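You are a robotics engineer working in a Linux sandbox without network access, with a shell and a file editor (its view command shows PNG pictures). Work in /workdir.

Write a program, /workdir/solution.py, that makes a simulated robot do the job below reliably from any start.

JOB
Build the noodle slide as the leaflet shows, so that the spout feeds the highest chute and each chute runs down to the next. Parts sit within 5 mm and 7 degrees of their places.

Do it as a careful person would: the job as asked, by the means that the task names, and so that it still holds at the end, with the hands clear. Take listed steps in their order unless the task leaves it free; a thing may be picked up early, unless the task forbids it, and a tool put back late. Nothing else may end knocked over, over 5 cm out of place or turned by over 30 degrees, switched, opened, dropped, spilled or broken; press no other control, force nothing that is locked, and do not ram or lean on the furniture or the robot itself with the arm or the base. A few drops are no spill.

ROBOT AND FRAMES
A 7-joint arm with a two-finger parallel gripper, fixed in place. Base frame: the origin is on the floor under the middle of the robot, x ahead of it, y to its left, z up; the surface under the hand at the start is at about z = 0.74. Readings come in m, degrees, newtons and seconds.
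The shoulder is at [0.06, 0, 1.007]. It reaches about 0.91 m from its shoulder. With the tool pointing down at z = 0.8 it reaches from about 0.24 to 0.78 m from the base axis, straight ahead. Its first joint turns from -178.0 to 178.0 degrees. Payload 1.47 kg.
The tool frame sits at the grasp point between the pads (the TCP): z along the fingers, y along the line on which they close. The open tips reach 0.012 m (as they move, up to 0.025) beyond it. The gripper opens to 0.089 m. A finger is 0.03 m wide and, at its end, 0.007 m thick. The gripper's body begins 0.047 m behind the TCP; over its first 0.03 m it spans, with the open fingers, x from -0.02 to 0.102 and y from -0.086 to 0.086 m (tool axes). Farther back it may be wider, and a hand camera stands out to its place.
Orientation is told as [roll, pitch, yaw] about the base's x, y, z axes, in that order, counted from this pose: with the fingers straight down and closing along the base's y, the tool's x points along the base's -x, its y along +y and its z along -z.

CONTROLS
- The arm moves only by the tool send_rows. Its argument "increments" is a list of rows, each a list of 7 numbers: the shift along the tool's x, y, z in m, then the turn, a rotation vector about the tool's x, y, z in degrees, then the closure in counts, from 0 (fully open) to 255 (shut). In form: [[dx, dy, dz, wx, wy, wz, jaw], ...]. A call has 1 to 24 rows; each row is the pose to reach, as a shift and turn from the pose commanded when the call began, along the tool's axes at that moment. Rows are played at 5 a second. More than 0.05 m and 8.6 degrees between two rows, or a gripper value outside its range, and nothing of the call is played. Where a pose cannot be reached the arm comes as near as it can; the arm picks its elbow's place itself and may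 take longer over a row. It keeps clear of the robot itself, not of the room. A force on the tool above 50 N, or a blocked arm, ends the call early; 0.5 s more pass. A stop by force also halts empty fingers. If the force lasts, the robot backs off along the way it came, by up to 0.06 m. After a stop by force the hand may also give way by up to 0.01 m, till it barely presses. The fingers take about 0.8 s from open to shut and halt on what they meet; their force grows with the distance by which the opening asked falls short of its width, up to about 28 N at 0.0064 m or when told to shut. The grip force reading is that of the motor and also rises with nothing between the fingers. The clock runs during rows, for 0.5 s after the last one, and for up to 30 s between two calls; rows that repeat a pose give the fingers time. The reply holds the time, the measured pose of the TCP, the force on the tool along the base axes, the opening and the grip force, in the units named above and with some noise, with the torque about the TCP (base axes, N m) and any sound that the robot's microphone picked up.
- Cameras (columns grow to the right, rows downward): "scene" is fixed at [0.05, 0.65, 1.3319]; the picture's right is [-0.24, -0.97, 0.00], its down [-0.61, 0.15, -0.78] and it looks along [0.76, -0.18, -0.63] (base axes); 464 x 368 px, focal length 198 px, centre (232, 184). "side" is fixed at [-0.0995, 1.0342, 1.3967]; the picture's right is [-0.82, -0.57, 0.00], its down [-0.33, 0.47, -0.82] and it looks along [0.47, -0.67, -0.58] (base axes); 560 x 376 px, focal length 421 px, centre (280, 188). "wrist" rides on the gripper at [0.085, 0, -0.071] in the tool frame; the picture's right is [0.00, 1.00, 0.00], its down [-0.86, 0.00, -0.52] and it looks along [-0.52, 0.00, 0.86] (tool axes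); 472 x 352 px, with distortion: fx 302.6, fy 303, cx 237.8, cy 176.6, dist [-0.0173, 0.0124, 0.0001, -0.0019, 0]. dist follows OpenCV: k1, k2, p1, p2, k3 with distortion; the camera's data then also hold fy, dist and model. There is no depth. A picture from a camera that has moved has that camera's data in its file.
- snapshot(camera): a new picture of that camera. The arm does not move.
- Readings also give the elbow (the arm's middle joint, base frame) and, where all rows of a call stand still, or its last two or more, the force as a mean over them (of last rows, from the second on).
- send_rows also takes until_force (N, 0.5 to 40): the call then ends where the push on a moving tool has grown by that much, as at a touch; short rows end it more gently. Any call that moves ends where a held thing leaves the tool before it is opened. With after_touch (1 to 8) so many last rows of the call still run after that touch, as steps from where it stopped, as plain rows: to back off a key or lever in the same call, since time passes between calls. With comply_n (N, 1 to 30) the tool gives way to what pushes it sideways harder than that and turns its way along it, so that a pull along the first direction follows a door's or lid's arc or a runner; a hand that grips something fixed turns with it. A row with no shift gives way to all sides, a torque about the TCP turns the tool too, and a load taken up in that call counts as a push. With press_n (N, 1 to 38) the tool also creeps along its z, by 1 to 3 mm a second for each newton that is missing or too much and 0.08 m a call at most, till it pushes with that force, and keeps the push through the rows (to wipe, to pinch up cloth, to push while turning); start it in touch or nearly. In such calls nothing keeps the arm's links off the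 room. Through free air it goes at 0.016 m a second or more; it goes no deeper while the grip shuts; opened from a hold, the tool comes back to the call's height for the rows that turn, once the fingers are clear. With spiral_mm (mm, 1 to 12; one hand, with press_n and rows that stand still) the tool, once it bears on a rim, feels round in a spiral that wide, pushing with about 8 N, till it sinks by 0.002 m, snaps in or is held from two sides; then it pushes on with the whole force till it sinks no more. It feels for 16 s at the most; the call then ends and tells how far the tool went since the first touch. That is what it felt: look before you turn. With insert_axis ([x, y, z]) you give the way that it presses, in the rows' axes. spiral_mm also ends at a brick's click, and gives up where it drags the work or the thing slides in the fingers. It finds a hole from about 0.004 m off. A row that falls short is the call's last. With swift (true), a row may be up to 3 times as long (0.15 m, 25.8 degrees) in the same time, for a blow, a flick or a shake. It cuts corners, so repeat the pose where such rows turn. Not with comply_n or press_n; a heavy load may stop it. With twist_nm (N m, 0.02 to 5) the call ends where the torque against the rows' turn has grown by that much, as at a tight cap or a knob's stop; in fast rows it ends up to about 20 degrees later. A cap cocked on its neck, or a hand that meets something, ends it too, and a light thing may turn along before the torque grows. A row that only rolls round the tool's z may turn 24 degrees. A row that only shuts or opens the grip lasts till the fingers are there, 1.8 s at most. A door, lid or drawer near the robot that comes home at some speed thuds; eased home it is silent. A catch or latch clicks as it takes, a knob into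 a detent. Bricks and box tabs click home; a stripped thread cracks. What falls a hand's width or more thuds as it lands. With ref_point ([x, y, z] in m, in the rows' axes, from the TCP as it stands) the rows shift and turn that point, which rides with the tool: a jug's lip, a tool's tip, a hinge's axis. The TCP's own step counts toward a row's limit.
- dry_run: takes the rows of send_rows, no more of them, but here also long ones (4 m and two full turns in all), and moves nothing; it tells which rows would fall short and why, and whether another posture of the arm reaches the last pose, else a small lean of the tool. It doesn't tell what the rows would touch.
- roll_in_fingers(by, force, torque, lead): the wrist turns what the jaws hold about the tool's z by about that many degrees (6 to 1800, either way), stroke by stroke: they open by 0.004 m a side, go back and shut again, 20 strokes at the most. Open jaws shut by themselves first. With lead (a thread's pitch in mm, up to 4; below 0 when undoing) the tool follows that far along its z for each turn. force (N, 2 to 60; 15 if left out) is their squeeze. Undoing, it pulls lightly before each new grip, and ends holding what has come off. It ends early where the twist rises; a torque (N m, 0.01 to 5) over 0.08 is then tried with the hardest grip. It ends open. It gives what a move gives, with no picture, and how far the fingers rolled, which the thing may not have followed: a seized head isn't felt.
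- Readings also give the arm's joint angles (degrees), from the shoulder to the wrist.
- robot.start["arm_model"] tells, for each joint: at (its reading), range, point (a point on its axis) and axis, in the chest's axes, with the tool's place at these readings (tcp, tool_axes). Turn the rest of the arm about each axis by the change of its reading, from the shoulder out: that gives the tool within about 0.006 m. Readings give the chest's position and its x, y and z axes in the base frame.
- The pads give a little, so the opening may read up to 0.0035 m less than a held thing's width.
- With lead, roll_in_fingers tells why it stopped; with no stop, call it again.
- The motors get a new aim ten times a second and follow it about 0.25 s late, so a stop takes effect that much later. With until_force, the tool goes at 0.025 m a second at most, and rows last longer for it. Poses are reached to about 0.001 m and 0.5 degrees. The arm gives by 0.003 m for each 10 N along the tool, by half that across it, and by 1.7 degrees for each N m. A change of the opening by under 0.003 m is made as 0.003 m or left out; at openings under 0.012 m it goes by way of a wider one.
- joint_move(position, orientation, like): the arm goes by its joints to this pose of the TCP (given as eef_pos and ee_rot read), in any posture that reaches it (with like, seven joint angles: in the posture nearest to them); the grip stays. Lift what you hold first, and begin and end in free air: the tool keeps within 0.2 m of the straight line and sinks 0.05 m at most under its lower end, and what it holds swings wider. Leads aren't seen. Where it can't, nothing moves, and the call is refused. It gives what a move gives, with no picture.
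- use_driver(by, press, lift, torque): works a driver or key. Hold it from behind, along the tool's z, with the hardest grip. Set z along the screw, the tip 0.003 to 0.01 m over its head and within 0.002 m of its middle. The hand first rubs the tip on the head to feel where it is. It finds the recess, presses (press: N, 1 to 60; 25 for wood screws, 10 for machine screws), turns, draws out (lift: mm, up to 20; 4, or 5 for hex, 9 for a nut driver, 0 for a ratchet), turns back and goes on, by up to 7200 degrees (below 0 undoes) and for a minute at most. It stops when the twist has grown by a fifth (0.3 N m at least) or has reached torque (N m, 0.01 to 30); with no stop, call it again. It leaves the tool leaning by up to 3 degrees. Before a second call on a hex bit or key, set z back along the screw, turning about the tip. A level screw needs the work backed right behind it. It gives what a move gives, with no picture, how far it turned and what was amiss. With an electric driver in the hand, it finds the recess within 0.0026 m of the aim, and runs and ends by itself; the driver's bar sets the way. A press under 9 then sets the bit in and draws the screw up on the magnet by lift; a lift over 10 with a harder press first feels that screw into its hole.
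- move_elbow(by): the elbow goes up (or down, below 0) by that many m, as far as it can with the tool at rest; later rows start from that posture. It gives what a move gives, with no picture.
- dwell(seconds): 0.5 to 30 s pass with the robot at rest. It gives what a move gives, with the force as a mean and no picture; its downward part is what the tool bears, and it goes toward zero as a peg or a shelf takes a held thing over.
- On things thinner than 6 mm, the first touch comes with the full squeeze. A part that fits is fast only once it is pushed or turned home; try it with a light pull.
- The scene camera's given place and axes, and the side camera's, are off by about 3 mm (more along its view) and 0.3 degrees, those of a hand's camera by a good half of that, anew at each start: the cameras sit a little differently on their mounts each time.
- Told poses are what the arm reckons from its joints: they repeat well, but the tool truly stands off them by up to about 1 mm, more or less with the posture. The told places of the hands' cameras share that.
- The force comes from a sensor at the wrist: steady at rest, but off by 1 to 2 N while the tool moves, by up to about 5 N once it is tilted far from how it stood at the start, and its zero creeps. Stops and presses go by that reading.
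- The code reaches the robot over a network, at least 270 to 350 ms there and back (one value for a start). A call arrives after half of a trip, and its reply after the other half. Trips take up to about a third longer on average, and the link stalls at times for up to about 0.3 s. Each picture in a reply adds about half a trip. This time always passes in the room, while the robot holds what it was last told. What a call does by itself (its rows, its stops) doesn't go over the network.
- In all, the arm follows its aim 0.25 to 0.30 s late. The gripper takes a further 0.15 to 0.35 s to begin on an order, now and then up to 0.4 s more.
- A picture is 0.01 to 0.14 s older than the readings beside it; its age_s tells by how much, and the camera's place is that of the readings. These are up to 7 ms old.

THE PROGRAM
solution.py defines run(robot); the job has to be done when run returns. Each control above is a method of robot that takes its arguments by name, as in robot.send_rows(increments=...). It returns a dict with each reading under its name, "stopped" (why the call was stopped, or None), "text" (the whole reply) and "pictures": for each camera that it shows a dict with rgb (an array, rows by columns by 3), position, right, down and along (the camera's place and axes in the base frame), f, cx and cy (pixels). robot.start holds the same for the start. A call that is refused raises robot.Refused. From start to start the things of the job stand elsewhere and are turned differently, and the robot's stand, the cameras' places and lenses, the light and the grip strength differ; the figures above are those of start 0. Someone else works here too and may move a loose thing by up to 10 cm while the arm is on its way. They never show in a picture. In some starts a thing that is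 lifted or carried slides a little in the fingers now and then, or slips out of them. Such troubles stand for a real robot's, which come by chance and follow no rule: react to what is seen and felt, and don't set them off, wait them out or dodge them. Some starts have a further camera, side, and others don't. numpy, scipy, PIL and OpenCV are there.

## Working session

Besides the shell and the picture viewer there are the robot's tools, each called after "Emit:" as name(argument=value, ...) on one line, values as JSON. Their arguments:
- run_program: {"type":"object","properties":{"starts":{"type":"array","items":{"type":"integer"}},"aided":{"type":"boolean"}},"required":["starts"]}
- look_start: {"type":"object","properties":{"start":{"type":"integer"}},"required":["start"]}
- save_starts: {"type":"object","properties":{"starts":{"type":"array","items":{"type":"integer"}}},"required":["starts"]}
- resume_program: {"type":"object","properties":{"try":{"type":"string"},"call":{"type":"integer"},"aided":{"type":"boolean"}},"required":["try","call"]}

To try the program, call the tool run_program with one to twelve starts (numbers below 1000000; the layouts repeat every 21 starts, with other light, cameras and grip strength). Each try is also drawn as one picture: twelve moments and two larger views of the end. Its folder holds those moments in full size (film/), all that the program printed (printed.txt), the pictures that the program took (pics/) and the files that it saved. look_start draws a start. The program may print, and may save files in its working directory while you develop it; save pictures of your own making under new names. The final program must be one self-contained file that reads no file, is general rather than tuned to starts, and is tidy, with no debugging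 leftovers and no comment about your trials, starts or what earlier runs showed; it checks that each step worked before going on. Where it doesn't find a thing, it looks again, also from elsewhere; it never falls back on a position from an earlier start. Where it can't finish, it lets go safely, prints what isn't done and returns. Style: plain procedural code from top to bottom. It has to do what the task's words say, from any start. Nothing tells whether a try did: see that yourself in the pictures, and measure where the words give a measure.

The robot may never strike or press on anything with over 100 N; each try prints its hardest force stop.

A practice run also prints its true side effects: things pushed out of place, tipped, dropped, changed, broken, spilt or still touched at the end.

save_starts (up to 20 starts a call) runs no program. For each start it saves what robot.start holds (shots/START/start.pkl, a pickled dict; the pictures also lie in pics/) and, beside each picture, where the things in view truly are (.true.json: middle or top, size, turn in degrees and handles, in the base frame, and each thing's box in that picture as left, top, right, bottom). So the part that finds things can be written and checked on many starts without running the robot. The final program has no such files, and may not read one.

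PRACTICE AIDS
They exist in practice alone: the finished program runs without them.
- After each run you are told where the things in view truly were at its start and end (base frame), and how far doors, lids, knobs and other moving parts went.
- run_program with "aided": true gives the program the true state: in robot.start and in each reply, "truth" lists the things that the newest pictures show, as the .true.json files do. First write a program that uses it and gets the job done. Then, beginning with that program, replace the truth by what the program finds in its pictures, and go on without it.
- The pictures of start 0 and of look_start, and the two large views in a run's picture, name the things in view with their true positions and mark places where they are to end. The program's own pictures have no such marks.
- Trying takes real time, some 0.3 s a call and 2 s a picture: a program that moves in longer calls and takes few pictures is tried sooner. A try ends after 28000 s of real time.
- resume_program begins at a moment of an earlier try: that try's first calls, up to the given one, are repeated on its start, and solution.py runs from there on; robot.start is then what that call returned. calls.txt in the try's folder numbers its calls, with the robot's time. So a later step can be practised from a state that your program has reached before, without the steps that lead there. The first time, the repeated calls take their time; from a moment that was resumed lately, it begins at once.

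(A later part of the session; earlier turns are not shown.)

```bash
cd /workdir; wc -l src/*.py dev/*.py; cat src/a_head.py src/b_shapes.py
```

```text
   53 src/a_head.py
  103 src/b_shapes.py
  195 src/c_arm.py
  167 src/d_see.py
   73 dev/base.py
   35 dev/dims.py
   13 dev/ex1.py
   27 dev/ex2.py
   18 dev/ex3.py
   33 dev/ex4.py
   46 dev/fitdims.py
   89 dev/meshlib.py
    8 dev/mont.py
   35 dev/survey_test.py
  895 total
"""Builds the noodle slide: finds the parts with the hand camera, then seats them in the leaflet's order."""
from types import SimpleNamespace

import cv2
import numpy as np
from scipy import ndimage
from scipy.spatial.transform import Rotation

TABLE = 0.74
FULL_OPEN = 0.0887
DOWN = np.diag([-1.0, 1.0, -1.0, 1.0])
S = SimpleNamespace()


# ---------------------------------------------------------------- frames

def frame(x=0.0, y=0.0, z=0.0, yaw=0.0, pitch=0.0, roll=0.0):
    T = np.eye(4)
    T[:3, :3] = Rotation.from_euler('xyz', [roll, pitch, yaw], degrees=True).as_matrix()
    T[:3, 3] = x, y, z
    return T


def inverse(T):
    return np.linalg.inv(T)


def apply(T, points):
    return points @ np.swapaxes(T[..., :3, :3], -1, -2) + (T[:3, 3] if T.ndim == 2 else T[..., None, :3, 3])


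def shifted(T, by):
    T = T.copy()
    T[..., :3, 3] += by
    return T


def angle_between(A, B):
    return np.degrees(np.arccos(np.clip(((A[..., :3, :3] * B[..., :3, :3]).sum((-1, -2)) - 1) / 2, -1, 1)))


def tilt_of(T):
    return np.degrees(np.arccos(np.clip(T[..., 2, 2], -1, 1)))


def yaw_of(T):
    return np.degrees(np.arctan2(T[..., 1, 0], T[..., 0, 0]))


def unit(v):
    return v / (np.linalg.norm(v, axis=-1, keepdims=True) + 1e-12)


# ---------------------------------------------------------------- shapes of the kit (given in mm)

GREEN, PALE, BLUE, WHITE, WICKER, DARK = range(6)
SHOULDERS = {'short post': 50, 'medium post': 93, 'tall post': 136, 'riser': 152, 'pump': 40}
PEGS = {'short post': (30, -69.5), 'medium post': (80, 8), 'tall post': (0, 63)}
RING, PUMP_FRAME, BASIN_FLOOR, PEG_FOOT = (-60, -59.5), (-101, 63), 7.5, 13.2


def circle(r, z, n=32):
    a = np.arange(n) * 2 * np.pi / n
    return np.c_[r * np.cos(a), r * np.sin(a), np.full(n, z)]


def oblong(half_x, half_y, r, z):
    a = np.radians(np.linspace(0, 90, 5 if r else 1) + 90 * np.arange(4)[:, None])
    sx, sy = np.array([[1, -1, -1, 1], [1, 1, -1, -1]])[..., None]
    return np.c_[(sx * (half_x - r) + r * np.cos(a)).ravel(), (sy * (half_y - r) + r * np.sin(a)).ravel(), np.full(a.size, z)]


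def trough(r, x):
    a = np.linspace(0, np.pi, 14)
    return np.c_[np.full(14, x), -r * np.cos(a), -r * np.sin(a)]


def loft(rings, colour, at=np.eye(4), hollow=False, creases=True):
    """A closed solid through rings of equal length; a hollow one joins its last ring to its first."""
    n, m = len(rings[0]), len(rings)
    faces = []
    for k in range(m if hollow else m - 1):
        for i in range(n):
            a, b, c, d = k * n + i, k * n + (i + 1) % n, (k + 1) % m * n + (i + 1) % n, (k + 1) % m * n + i
            faces += [(a, b, c), (a, c, d)]
    for i in range(0 if hollow else n // 2 - 1):
        for a, b, c in ((i, i + 1, n - 2 - i), (i, n - 2 - i, n - 1 - i)):
            faces += [(a, c, b), ((m - 1) * n + a, (m - 1) * n + b, (m - 1) * n + c)]
    return apply(at, np.vstack(rings)) / 1000, np.array(faces), colour, creases


def lathe(profile, colour, at=np.eye(4), hollow=False):
    return loft([circle(r, z) for r, z in profile], colour, at, hollow)


def peg(z, colour, at=np.eye(4)):
    return loft([oblong(7, 7, 0, z), oblong(7, 7, 0, z + 12.5), oblong(5.7, 5.7, 0, z + 14)], colour, at)


def shape(solids):
    """Triangles, boxes, points on the edges and points on the skin of a group of solids."""
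    rng = np.random.default_rng(0)
    triangles, colours, edges = [], [], []
    for number, (vertices, faces, colour, creases) in enumerate(solids):
        corners = vertices[faces]
        normals = unit(np.cross(corners[:, 1] - corners[:, 0], corners[:, 2] - corners[:, 0]) * 1e6)
        sides = {}
        for k, face in enumerate(faces):
            for i in range(3):
                sides.setdefault(tuple(sorted((face[i], face[i - 1]))), []).append(k)
        for (a, b), (k, m) in sides.items():
            along, bend = vertices[b] - vertices[a], normals[k] @ normals[m]
            n = max(1, round(np.linalg.norm(along) / 0.002)) * (bend < 0.9999)
            edges += [np.r_[vertices[a] + along * (i + 0.5) / n, unit(along), normals[k], normals[m], creases and bend < 0.85, number]
                      for i in range(n)]
        triangles.append(corners)
        colours += [colour] * len(faces)
    triangles, edges = np.vstack(triangles), np.array(edges)
    areas = np.cross(triangles[:, 1] - triangles[:, 0], triangles[:, 2] - triangles[:, 0]) / 2
    size = np.linalg.norm(areas, axis=1)
    pick = rng.choice(len(size), int(size.sum() / 0.004 ** 2), p=size / size.sum())
    return SimpleNamespace(triangles=triangles, colours=np.array(colours), edge=edges[:, :3], along=edges[:, 3:6],
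                           normals=edges[:, 6:12].reshape(-1, 2, 3), crease=edges[:, 12] > 0, solid=edges[:, 13],
                           skin=(triangles[pick] * rng.dirichlet([1, 1, 1], len(pick))[..., None]).sum(1),
                           boxes=np.array([[v.min(0), v.max(0)] for v, _, _, _ in solids]))


def kit_shapes():
    """Each part stands on its origin with its socket along z; a part's peg is its first solid."""
    solids = {}
    for name in PEGS:
        top = SHOULDERS[name]
        nodes = [p for z in np.arange(34, top, 42.5) for p in ((15, z - 3), (16, z), (15, z + 3))]
        solids[name] = [peg(top, GREEN), lathe([(15, 0), *nodes, (15, top)], GREEN)]
    solids['riser'] = [peg(152, WHITE), lathe([(11, 17), (11, 152)], WHITE), lathe([(16, 0), (16, 17)], WHITE)]
    solids['pump'] = [peg(39.7, WHITE), loft([oblong(22, 22, 5, 0), oblong(22, 22, 5, 37.7), oblong(20, 20, 3, 39.7)], BLUE)]
    solids['strainer'] = [lathe([(22.8, 4), (25, 4), (25, 43.5), (26, 43.5), (26, 47.3), (22.8, 47.3)], WICKER, hollow=True),
                          lathe([(25, 0), (25, 4)], WICKER)]
    bend = [frame(39.5 + 6.3 * np.sin(np.radians(a)), 0, 18 + 6.3 * np.cos(np.radians(a)), pitch=90 + a) for a in range(0, 91, 18)]
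    pipe = [frame(15, 0, 24.3, pitch=90), *bend, frame(45.8, 0, 11.6, pitch=180)]
    solids['spout'] = [lathe([(16, 0), (16, 28), (13, 32)], BLUE), loft([apply(T, circle(4.5, 0, 16)) for T in pipe], WHITE)]
    slope = frame(z=42, pitch=7)
    solids['chute'] = [loft([np.vstack([trough(19.2, x), trough(17, x)[::-1]]) for x in (-70.8, 75.2)], PALE, slope),
                       loft([trough(19.2, x) for x in (-74.6, -70.8)], PALE, slope),
                       loft([np.vstack([trough(20, x), trough(19.2, x)[::-1]]) for x in (-74.6, 75.2)], GREEN, slope, creases=False),
                       lathe([(15.8, 0), (15.8, 22)], GREEN)]
    solids['basin'] = [lathe([(26.8, BASIN_FLOOR), (31.1, BASIN_FLOOR), (31.1, 14.4), (26.8, 14.4)], PALE, frame(*RING), True),
                       loft([oblong(w, w, r, z) for w, r, z in ((22.4, 2, BASIN_FLOOR), (26.4, 6, BASIN_FLOOR), (26.4, 6, 18.7), (22.4, 2, 18.7))],
                            PALE, frame(*PUMP_FRAME), True)]
    for place in PEGS.values():
        solids['basin'] += [peg(PEG_FOOT, PALE, frame(*place)), lathe([(19, BASIN_FLOOR), (19, PEG_FOOT)], PALE, frame(*place))]
    solids['basin wall'] = [loft([oblong(137 - d, 102 - d, 20 - d, z) for d, z in ((4, 7), (4, 0), (0, 0), (0, 30), (4, 30))], DARK, hollow=True),
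                            loft([oblong(133, 98, 16, z) for z in (0, 7)], DARK)]
    return {name: shape(group) for name, group in solids.items()}
```

```bash
cd /workdir; cat src/c_arm.py src/d_see.py dev/survey_test.py; cat dev/mont.py
```

```text
# ---------------------------------------------------------------- the arm: kinematics, clearance, paths

def forward(q):
    """Tool frames, joint points and joint axes for rows of joint angles."""
    arm = S.arm
    turn = np.radians(np.atleast_2d(q) - arm['at'])
    R, t = np.tile(np.eye(3), (len(turn), 1, 1)), np.tile(S.chest, (len(turn), 1))
    points, axes = [], []
    for j in range(7):
        points.append(R @ arm['point'][j] + t)
        axes.append(R @ arm['axis'][j])
        K = np.cross(np.eye(3), arm['axis'][j])
        R = R @ (np.eye(3) + np.sin(turn[:, j, None, None]) * K + (1 - np.cos(turn[:, j, None, None])) * (K @ K))
        t = points[-1] - R @ arm['point'][j]
    T = np.tile(np.eye(4), (len(turn), 1, 1))
    T[:, :3, :3], T[:, :3, 3] = R @ arm['tool_axes'].T, R @ arm['tcp'] + t
    return T, np.stack(points, 1), np.stack(axes, 1)


def solve(goals, q, steps=40):
    """Joint angles near q for the tool frames, and which of them are reached."""
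    low, high = S.arm['range'][:, 0] + 7, S.arm['range'][:, 1] - 4
    low[3], high[6] = 33, high[6] - 3
    q = np.clip(np.broadcast_to(q, (len(goals), 7)), low, high)
    for step in range(steps):
        T, points, axes = forward(q)
        spin = np.cross(T[:, :3, :3], goals[:, :3, :3], axis=1).sum(2) / 2
        miss = np.hstack([goals[:, :3, 3] - T[:, :3, 3], 0.25 * spin])
        J = np.concatenate([np.cross(axes, T[:, None, :3, 3] - points), 0.25 * axes], 2)
        pull = -np.radians(q) * [0, 0, 0.15, 0, 0.05, 0, 0] * (step < steps - 20)
        rest = miss - (pull[:, None] @ J)[:, 0]
        dq = pull + (J @ np.linalg.solve(J.transpose(0, 2, 1) @ J + 1e-4 * np.eye(6), rest[..., None]))[..., 0]
        q = np.clip(q + np.degrees(dq) / np.maximum(1, np.abs(dq).max(1, keepdims=True) / 0.4), low, high)
    return q, (np.linalg.norm(miss, axis=1) < 0.001) & (angle_between(T, goals) < 5)


def postures(goals):
    """An easy posture for each tool frame and how awkward it is (inf where there is none)."""
    out = goals[:, :3, 3] - 0.2 * goals[:, :3, 2] - S.shoulder
    q = np.tile([0.0, 15, 0, 100, 0, 65, 0], (len(goals), 1))
    q[:, 0] = np.degrees(np.arctan2(out[:, 1], out[:, 0]))
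    M = forward(q)[0][:, :3, :3].transpose(0, 2, 1) @ goals[:, :3, :3]
    q[:, 6] = np.degrees(np.arctan2(M[:, 1, 0] - M[:, 0, 1], M[:, 0, 0] + M[:, 1, 1]))
    q, ok = solve(goals, q)
    cost = (np.maximum(0, 60 - q[:, 3]) / 15 + np.maximum(0, q[:, 3] - 165) / 10 + np.maximum(0, 25 - q[:, 5]) / 10
            + np.maximum(0, abs(q[:, 6]) - 130) / 20 + abs(q[:, 4]) / 60 + abs(q[:, 2]) / 40)
    return q, np.where(ok, cost, np.inf)


def tip_depth(width):
    return 0.0255 - (width - 0.02) ** 2 / 0.365


def hand_boxes(width):
    """The hand at this opening as boxes in the tool frame; the first two are the pads."""
    h, tip = width / 2, tip_depth(width)
    side = [[(-0.015, h, tip - 0.047), (0.015, h + 0.0075, tip)],
            [(-0.009, h + 0.005, tip - 0.05), (0.009, h + 0.014, tip - 0.011)],
            [(-0.015, h - 0.001, tip - 0.07), (0.015, h + 0.022, tip - 0.04)],
            [(-0.012, h, -0.08), (0.012, h + 0.045, tip - 0.052)]]
    fingers = [box for (a, b, c), (d, e, f) in side for box in ([(a, b, c), (d, e, f)], [(a, -e, c), (d, -b, f)])]
    return np.array(fingers + [[(-0.026, -0.052, -0.085), (0.026, 0.052, -0.046)],
                               [(-0.04, -0.052, -0.15), (0.04, 0.052, -0.085)],
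                               [(-0.064, -0.02, -0.115), (-0.03, 0.02, -0.065)],
                               [(0.064, -0.02, -0.095), (0.106, 0.02, -0.052)],
                               [(0.03, -0.012, -0.12), (0.08, 0.012, -0.075)],
                               [(-0.047, -0.047, -0.3), (0.047, 0.062, -0.15)]])


def box_gap(T, boxes, cloud):
    """The least distance from boxes in frame T to the cloud, counted up to 4 cm."""
    local = (cloud - T[:3, 3]) @ T[:3, :3]
    local = local[((local > boxes[:, 0].min(0) - 0.04) & (local < boxes[:, 1].max(0) + 0.04)).all(1), None]
    out = np.maximum(boxes[:, 0] - local, local - boxes[:, 1])
    return (np.linalg.norm(np.maximum(out, 0), axis=2) + np.minimum(out.max(2), 0)).min(initial=0.04)


def lowest(T, boxes):
    return T[..., 2, 3] + (boxes * T[..., None, None, 2, :3]).min(-2).sum(-1).min(-1)


def clearances(q, width, cloud, held=None):
    """For each row of joint angles, the gap from arm, hand and held part to the cloud and the table."""
    tools, points, _ = forward(q)
    boxes = hand_boxes(width)
    column = np.array([(*S.shoulder[:2], z) for z in np.arange(TABLE, 1.08, 0.03)])
    for T, P in zip(tools, points):
        balls = np.array([P[3] + (P[4] - P[3]) * s for s in (0.2, 0.5, 0.75, 1)] + [(P[4] + P[6] - 0.1 * T[:3, 2]) / 2])
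        high = cloud[cloud[:, 2] > balls[:, 2].min() - 0.12]
        gap = min(np.linalg.norm(high[:, None] - balls, axis=2).min(initial=1) - 0.075, balls[:, 2].min() - 0.075 - S.floor,
                  box_gap(T, boxes, cloud), lowest(T, boxes) - S.floor + 0.004,
                  box_gap(T, boxes + [[-0.07] * 3, [0.07] * 3], column))
        if held is not None:
            load, grip = held
            gap = min(gap, box_gap(T @ grip, load, cloud), lowest(T @ grip, load) - S.floor + 0.004)
        yield gap


def path_clear(qs, width, cloud, held, margin):
    """Whether straight joint moves through qs keep the margin, or near their ends what those have."""
    dense = [qs[0]]
    for a, b in zip(qs, qs[1:]):
        dense += list(np.linspace(a, b, 2 + int((abs(b - a) * [0.7, 0.7, 0.5, 0.5, 0.3, 0.3, 0.15]).sum()))[1:])
    dense = np.array(dense)
    places = forward(dense)[0][:, :3, 3]
    run = np.r_[0, np.cumsum(np.linalg.norm(np.diff(places, axis=0), axis=1) + 0.0015 * abs(np.diff(dense[:, 6])))]
    first, last = clearances(dense[[0, -1]], width, cloud, held)
    need = np.minimum(margin, np.minimum(first - 0.003 + 0.1 * run, last - 0.003 + 0.1 * (run[-1] - run)))
    order = np.argsort(np.arange(len(dense)) % 5, kind='stable')
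    return all(gap >= least for gap, least in zip(clearances(dense[order], width, cloud, held), need[order]))


def raised(q, heights):
    """Postures near q with the tool at these heights, drawn in toward the shoulder where the reach asks for it."""
    T = forward(q)[0][0]
    inward = unit((S.shoulder - T[:3, 3]) * [1, 1, 0])
    pulls = (0, 0.015, 0.03, 0.06, 0.1, 0.15, 0.22, -0.04, -0.1)
    goals = np.array([shifted(T, inward * d + [0, 0, max(0, z - T[2, 3])]) for z in heights for d in pulls])
    found, ok = solve(goals, q, 20)
    found, ok = found.reshape(len(heights), -1, 7), ok.reshape(len(heights), -1)
    return [row[good.argmax()] if good.any() else None for row, good in zip(found, ok)]


def routes(start, goal, width, cloud, held=None):
    """Clear joint paths from start to goal, the lowest first."""
    margin = 0.012 if held else 0.02
    if path_clear([start, goal], width, cloud, held, margin):
        yield [goal]
    ends = forward([start, goal])[0][:, 2, 3]
    heights = ends.min() + np.array([0.02, 0.04, 0.06, 0.09, 0.12, 0.16, 0.2, 0.25, 0.3, 0.36, 0.43])
    middles = raised((start + goal) / 2, heights)
    for z, a, middle, b in zip(heights, raised(start, heights), middles, raised(goal, heights)):
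        if a is None or b is None:
            continue
        for via in ([], [middle]) if middle is not None else ([],):
            path = [a] * int(z > ends[0] + 0.004) + via + [b] * int(z > ends[1] + 0.004) + [goal]
            if path_clear([start] + path, width, cloud, held, margin):
                yield path
                break


# ---------------------------------------------------------------- moving

def tool():
    return frame(*S.reading['eef_pos'], *S.reading['ee_rot'][::-1]) @ DOWN


def joints():
    return np.array(S.reading['joint angles'], float)


def counts(width):
    return int(np.clip(round(255 * (1 - width / FULL_OPEN)), 0, 255))


def rows_to(goal, step):
    move = inverse(tool()) @ goal
    turn = Rotation.from_matrix(move[:3, :3]).as_rotvec(degrees=True)
    n = max(1, int(np.ceil(max(np.linalg.norm(move[:3, 3]) / step, np.linalg.norm(turn) / 6))))
    n = min(n, 22)
    return [[*(move[:3, 3] * k / n).tolist(), *(turn * k / n).tolist(), S.jaw] for k in range(1, n + 1)]


def line(goal, step=0.025, **options):
    """Moves the tool straight to a frame; returns why it stopped, if it did."""
    rows = rows_to(goal, step)
    S.reading = S.robot.send_rows(increments=rows + rows[-1:] * (not options), **options)
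    return S.reading['stopped']


def set_jaw(width):
    S.jaw = counts(width)
    S.reading = S.robot.send_rows(increments=[[0, 0, 0, 0, 0, 0, S.jaw]] * 3)


def travel(goal, q, cloud, held=None):
    """Goes to a tool frame in posture q along a clear path; returns whether it arrived."""
    for attempt in range(3):
        paths = routes(joints(), q, S.reading['grip_width'], cloud, held)
        path = next((p for k, p in enumerate(paths) if k >= attempt), None)
        if path is None:
            return False
        try:
            for via in path:
                T = goal if via is path[-1] else forward(via)[0][0]
                turn = Rotation.from_matrix((T @ DOWN)[:3, :3]).as_euler('xyz', degrees=True)
                S.reading = S.robot.joint_move(position=T[:3, 3].tolist(), orientation=turn.tolist(), like=via.tolist())
                if S.reading['stopped']:
                    return False
            return True
        except S.robot.Refused as refusal:
            log('refused', refusal)
    return False


# ---------------------------------------------------------------- pictures and fitting shapes to them

def camera_frame(picture):
    T = np.eye(4)
    u, _, v = np.linalg.svd(np.c_[picture['right'], picture['down'], picture['along']])
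    T[:3, :3], T[:3, 3] = u @ v, picture['position']
    return T


def make_view(picture, width):
    K = np.array([[picture['f'], 0, picture['cx']], [0, picture.get('fy', picture['f']), picture['cy']], [0, 0, 1]])
    size = picture['rgb'].shape[1::-1]
    maps = cv2.initUndistortRectifyMap(K, np.array(picture.get('dist', [0] * 5), float), None, K, size, cv2.CV_32FC1)
    rgb = cv2.remap(np.ascontiguousarray(picture['rgb']), *maps, cv2.INTER_CUBIC, borderMode=cv2.BORDER_REPLICATE)
    view = SimpleNamespace(told=camera_frame(picture), K=K, size=size, rgb=rgb, width=width,
                           image=cv2.GaussianBlur(rgb.astype(np.float32), (0, 0), 0.7))
    view.fingers = np.zeros(size[::-1], np.uint8)
    for low, high in hand_boxes(width)[:8]:
        corners = np.array(np.meshgrid(*zip(low - 0.0005, high + 0.0005))).reshape(3, -1).T
        outline = pixels(view, apply(inverse(S.mount @ S.trim), corners))
        cv2.fillConvexPoly(view.fingers, cv2.convexHull(outline.round().astype(np.int32)), 1)
    view.fingers = cv2.dilate(view.fingers, np.ones((5, 5), np.uint8)) > 0
    return view


def to_camera(view):
    return inverse(view.told @ S.trim)


def pixels(view, points):
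    return points[..., :2] / np.maximum(points[..., 2:], 0.01) * np.diag(view.K)[:2] + view.K[:2, 2]


def in_picture(view, spots, border=4):
    """Which picture points are inside the frame and not behind a finger."""
    inside = ((spots > border) & (spots < np.array(view.size) - 1 - border)).all(-1)
    at = np.where(inside[..., None], spots, 0).round().astype(int)
    return inside & ~view.fingers[at[..., 1], at[..., 0]]


def covered(points, triangles):
    """Which points (camera frame) lie behind one of the triangles."""
    triangles = triangles[np.linalg.det(triangles) < -1e-12]
    if not len(triangles) or not len(points):
        return np.zeros(len(points), bool)
    shares = inverse(triangles.transpose(0, 2, 1)).astype(np.float32) @ points.T.astype(np.float32)
    return ((shares.min(1) >= 0) & (shares.sum(1) > 1 + 0.0006 / np.linalg.norm(points, axis=1))).any(0)


def visible_edges(kind, T, view, others=()):
    """Numbers of the shape's edge points that show in the view; others are (kind, frame) that may hide them."""
    model, camera = S.shapes[kind], to_camera(view)
    M = camera @ T
    facing = ((inverse(M)[:3, 3] - model.edge)[:, None] * model.normals).sum(2) > 0
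    shown = np.flatnonzero((facing[:, 0] != facing[:, 1]) | (model.crease & facing.all(1)))
    points = apply(M, model.edge[shown])
    keep = in_picture(view, pixels(view, points)) & (points[:, 2] > 0.02)
    for other, at in [(kind, T), *others]:
        if not keep.any():
            break
        outline = pixels(view, apply(camera @ at, S.shapes[other].skin[::10]))
        spots = pixels(view, points)
        near = keep & ((spots > outline.min(0) - 15) & (spots < outline.max(0) + 15)).all(1)
        if near.any():
            keep[near] = ~covered(points[near], apply(camera @ at, S.shapes[other].triangles))
    return shown[keep]


def edge_matches(kind, T, view, shown, reach):
    """For each edge point the nearest clear edge in the picture: its place, the normal and a weight."""
    model, M = S.shapes[kind], to_camera(view) @ T
    spots = pixels(view, apply(M, model.edge[shown]))
    along = unit(1e4 * (pixels(view, apply(M, model.edge[shown] + 1e-4 * model.along[shown])) - spots))
    across = along[:, ::-1] * [1, -1]
    if not len(shown):
        return spots, across, np.zeros(0)
    steps = np.arange(-reach - 0.75, reach + 0.76, 0.25)
    strip = 0
    for k in (-1.5, 0, 1.5):
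        at = ((spots + k * along)[:, None] + steps[:, None] * across[:, None]).astype(np.float32)
        strip = strip + cv2.remap(view.image, at, None, cv2.INTER_CUBIC, borderMode=cv2.BORDER_REPLICATE) / 3
    slope = np.linalg.norm(strip[:, 4:] - strip[:, :-4], axis=2)
    before, middle, after, steps = slope[:, :-2], slope[:, 1:-1], slope[:, 2:], steps[3:-3]
    merit = ((middle >= before) & (middle > after)) * middle / (middle + 15) * np.exp(-0.5 * (steps / reach) ** 2)
    best = np.arange(len(shown)), merit.argmax(1)
    a, b, c = before[best], middle[best], after[best]
    offset = steps[best[1]] + 0.25 * np.clip(0.5 * (a - c) / np.minimum(a - 2 * b + c, -1e-6), -1, 1)
    return spots + offset[:, None] * across, across, (merit.max(1) > 0) * b ** 2 / (b ** 2 + 36)


def nudge(x):
    T = np.eye(4)
    T[:3, :3], T[:3, 3] = Rotation.from_rotvec(x[3:]).as_matrix(), x[:3]
    return T


def robust_step(misses, weights, x, spread, scale):
    """One robust least-squares step on x, which is drawn toward zero by its spread."""
    miss = misses(x)
    J = np.array([(misses(x + 1e-5 * e) - miss) / 1e-5 for e in np.eye(len(x))]).T * spread
    step = np.zeros(len(x))
    for _ in range(6):
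        w = weights / (1 + ((miss + J @ step) / scale) ** 2)
        step = -np.linalg.solve(J.T @ (J * w[:, None]) + 4 * np.eye(len(x)), J.T @ (w * miss) + 4 * x / spread)
    return x + step * spread


def fit(kind, T, views, spread, others=(), axes=None, reaches=(5, 3, 2, 1.5, 1.5)):
    """Moves the shape onto the pictures' edges. spread: how freely it shifts (m) and turns (rad) in the frame axes."""
    axes = frame(*T[:3, 3]) if axes is None else axes
    local, x, spread = inverse(axes) @ T, np.zeros(6), np.array(spread) + 1e-7
    edge, cameras = S.shapes[kind].edge, [to_camera(view) for view in views]
    for reach in reaches:
        shown = [visible_edges(kind, T, view, others) for view in views]
        found = [edge_matches(kind, T, view, k, reach) for view, k in zip(views, shown)]

        def misses(x):
            at = axes @ nudge(x) @ local
            return np.concatenate([((pixels(view, apply(camera @ at, edge[k])) - spots) * across).sum(1)
                                   for view, camera, k, (spots, across, _) in zip(views, cameras, shown, found)])

        x = robust_step(misses, np.concatenate([w for _, _, w in found]), x, spread, 0.35 * reach)
        T = axes @ nudge(x) @ local
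    return T


def edge_score(kind, T, views, others=(), solid=None):
    """The share of the shape's visible edges that the pictures confirm, and how many points that rests on."""
    marks = []
    for view in views:
        shown = visible_edges(kind, T, view, others)
        shown = shown if solid is None else shown[S.shapes[kind].solid[shown] == solid]
        spots, across, weight = edge_matches(kind, T, view, shown, 1.5)
        miss = ((pixels(view, apply(to_camera(view) @ T, S.shapes[kind].edge[shown])) - spots) * across).sum(1)
        marks += list(weight * np.exp(-0.5 * (miss / 0.8) ** 2))
    return sum(marks) / max(1, len(marks)), len(marks)


def flattened(view, image, plane, size, cell):
    """The picture laid onto a plane, as a grid of this size and cell that is centred on the plane's origin."""
    grid = np.array([[cell, 0, -cell * (size[0] - 1) / 2], [0, cell, -cell * (size[1] - 1) / 2], [0, 0, 0], [0, 0, 1]])
    return cv2.warpPerspective(image, view.K @ (to_camera(view) @ plane)[:3] @ grid, size,
                               flags=cv2.INTER_LINEAR | cv2.WARP_INVERSE_MAP, borderMode=cv2.BORDER_REPLICATE)


def spot_basin(view):
    """The frame at which the empty basin's pattern fits this view best, and how well."""
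    x, y = np.meshgrid(np.arange(-37, 38) * 4.0, np.arange(-28, 29) * 4.0)
    pattern = np.where((abs(x) > 139) | (abs(y) > 103), 0.6, 0.0)
    pattern[abs(np.hypot(x - RING[0], y - RING[1]) - 29) < 3] = 1
    pattern[abs(np.maximum(abs(x - PUMP_FRAME[0]), abs(y - PUMP_FRAME[1])) - 24.5) < 3] = 1
    for px, py in PEGS.values():
        pattern[np.hypot(x - px, y - py) < 19] = 1
    pattern = cv2.GaussianBlur(pattern.astype(np.float32), (0, 0), 1.2)
    bright = cv2.GaussianBlur(view.image[..., 0], (0, 0), 2)
    eye, along = view.told[:3, 3], view.told[:3, 2]
    middle = eye + along * (TABLE + 0.018 - eye[2]) / along[2]
    best = (-1, None)
    for yaw in range(0, 360, 4):
        plane = frame(*middle, yaw=yaw)
        match = cv2.matchTemplate(flattened(view, bright, plane, (235, 217), 0.004), pattern, cv2.TM_CCOEFF_NORMED)
        _, score, _, (i, j) = cv2.minMaxLoc(match)
        if score > best[0]:
            best = (score, plane @ frame((i - 80) * 0.004, (j - 80) * 0.004, -0.018))
    return best


import pickle
def log(*a): print(*a)
LOG=[]
def snap(name):
    r=S.robot.snapshot(camera='wrist'); LOG.append((name,dict(r,reading=S.reading))); return r
def camera_poses(target,dist,azimuths,elevations):
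    return np.array([frame(*target,yaw=az,pitch=el)@frame(-dist)@np.array([[0,0,1,0],[1,0,0,0],[0,1,0,0],[0,0,0,1.]])@inverse(S.mount) for az in azimuths for el in elevations])
def run(robot):
    S.robot=robot; S.reading=robot.start; S.jaw=0; S.floor=1.04
    S.arm={k:np.array(v,float) for k,v in robot.start['arm_model'].items()}; S.chest=np.array(robot.start['chest position']); S.shoulder=S.chest+S.arm['point'][1]
    p=robot.start['pictures']['wrist']; C=np.eye(4); C[:3]=np.c_[p['right'],p['down'],p['along'],p['position']]; S.mount=inverse(tool())@C
    none=np.zeros((0,3))
    T=tool(); T[2,3]=1.12; line(T)
    basin=None; best=0; S.trim=np.eye(4); S.shapes=kit_shapes()
    for az in (60,20,-20,-60):
        t=S.shoulder*[1,1,0]+[.55*np.cos(np.radians(az)),.55*np.sin(np.radians(az)),TABLE]
        G=camera_poses(t,.52,[az+180],[90]); q,c=postures(G)
        if not travel(G[0],q[0],none): print('no travel',az,c)
        r=snap(f'a{az}')
        v=make_view(r['pictures']['wrist'],FULL_OPEN); sc,T=spot_basin(v); LOG[-1][1]['spot']=(sc,T)
        if sc>best: best=sc; basin=fit('basin',T,[v],[.01,.01,0,0,0,.05])
    print(round(best,2),basin[:2,3].round(4),yaw_of(basin).round(1))
    for u,v,du,dv in [(-.3,.12,.1,-.15),(-.3,-.12,-.05,-.1),(-.25,0,.25,0),(0,-.1,0,.15),(0,.05,0,-.3),(.25,0,-.25,0),(.3,-.1,.1,-.12),(.3,.12,.05,.05)]:
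        t=apply(basin,np.array([u,v,0.])); want=apply(basin,np.array([u+du,v+dv,.45]))
        G=np.concatenate([camera_poses(t,d,np.arange(0,360,15),[45,55,65,75,85,95,105,115]) for d in (.45,.52,.6)]); q,c=postures(G)
        c=c*.3+np.linalg.norm((G@S.mount)[:,:3,3]-want,axis=1)*15+abs(q[:,6]-joints()[6])/200+100*(lowest(G,hand_boxes(FULL_OPEN))<1.065)
        i=c.argmin()
        if not travel(G[i],q[i],none): print('no travel',u,v,c[i])
        snap(f'b{u},{v}')
    for az,el,d in ((0,60,.3),(120,75,.27),(240,60,.3)):
        S.floor=.92
        G=camera_poses(basin[:3,3],d+.08,np.arange(-30,31,15)+az+yaw_of(basin)+90,[el,el+10,el+20]); q,c=postures(G); i=(c+100*(lowest(G,hand_boxes(FULL_OPEN))<.95)).argmin()
        if not travel(G[i],q[i],none): print('no travel',az,c[i])
        snap(f'c{az}')
    pickle.dump([('start',robot.start)]+LOG,open('log.pkl','wb'))
import cv2,numpy as np,pickle,sys
def mont(ims,cols,scale,out,flip=False):
    ims=[cv2.resize(i[::-1,::-1] if flip else i,None,fx=scale,fy=scale,interpolation=cv2.INTER_CUBIC) for i in ims]
    while len(ims)%cols: ims.append(ims[0]*0)
    cv2.imwrite(out,np.vstack([np.hstack(ims[i:i+cols]) for i in range(0,len(ims),cols)])[:,:,::-1])
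def load(run):
    import glob
    return pickle.load(open(glob.glob(f'/workdir/runs/{run}*/log.pkl')[0],'rb'))
```

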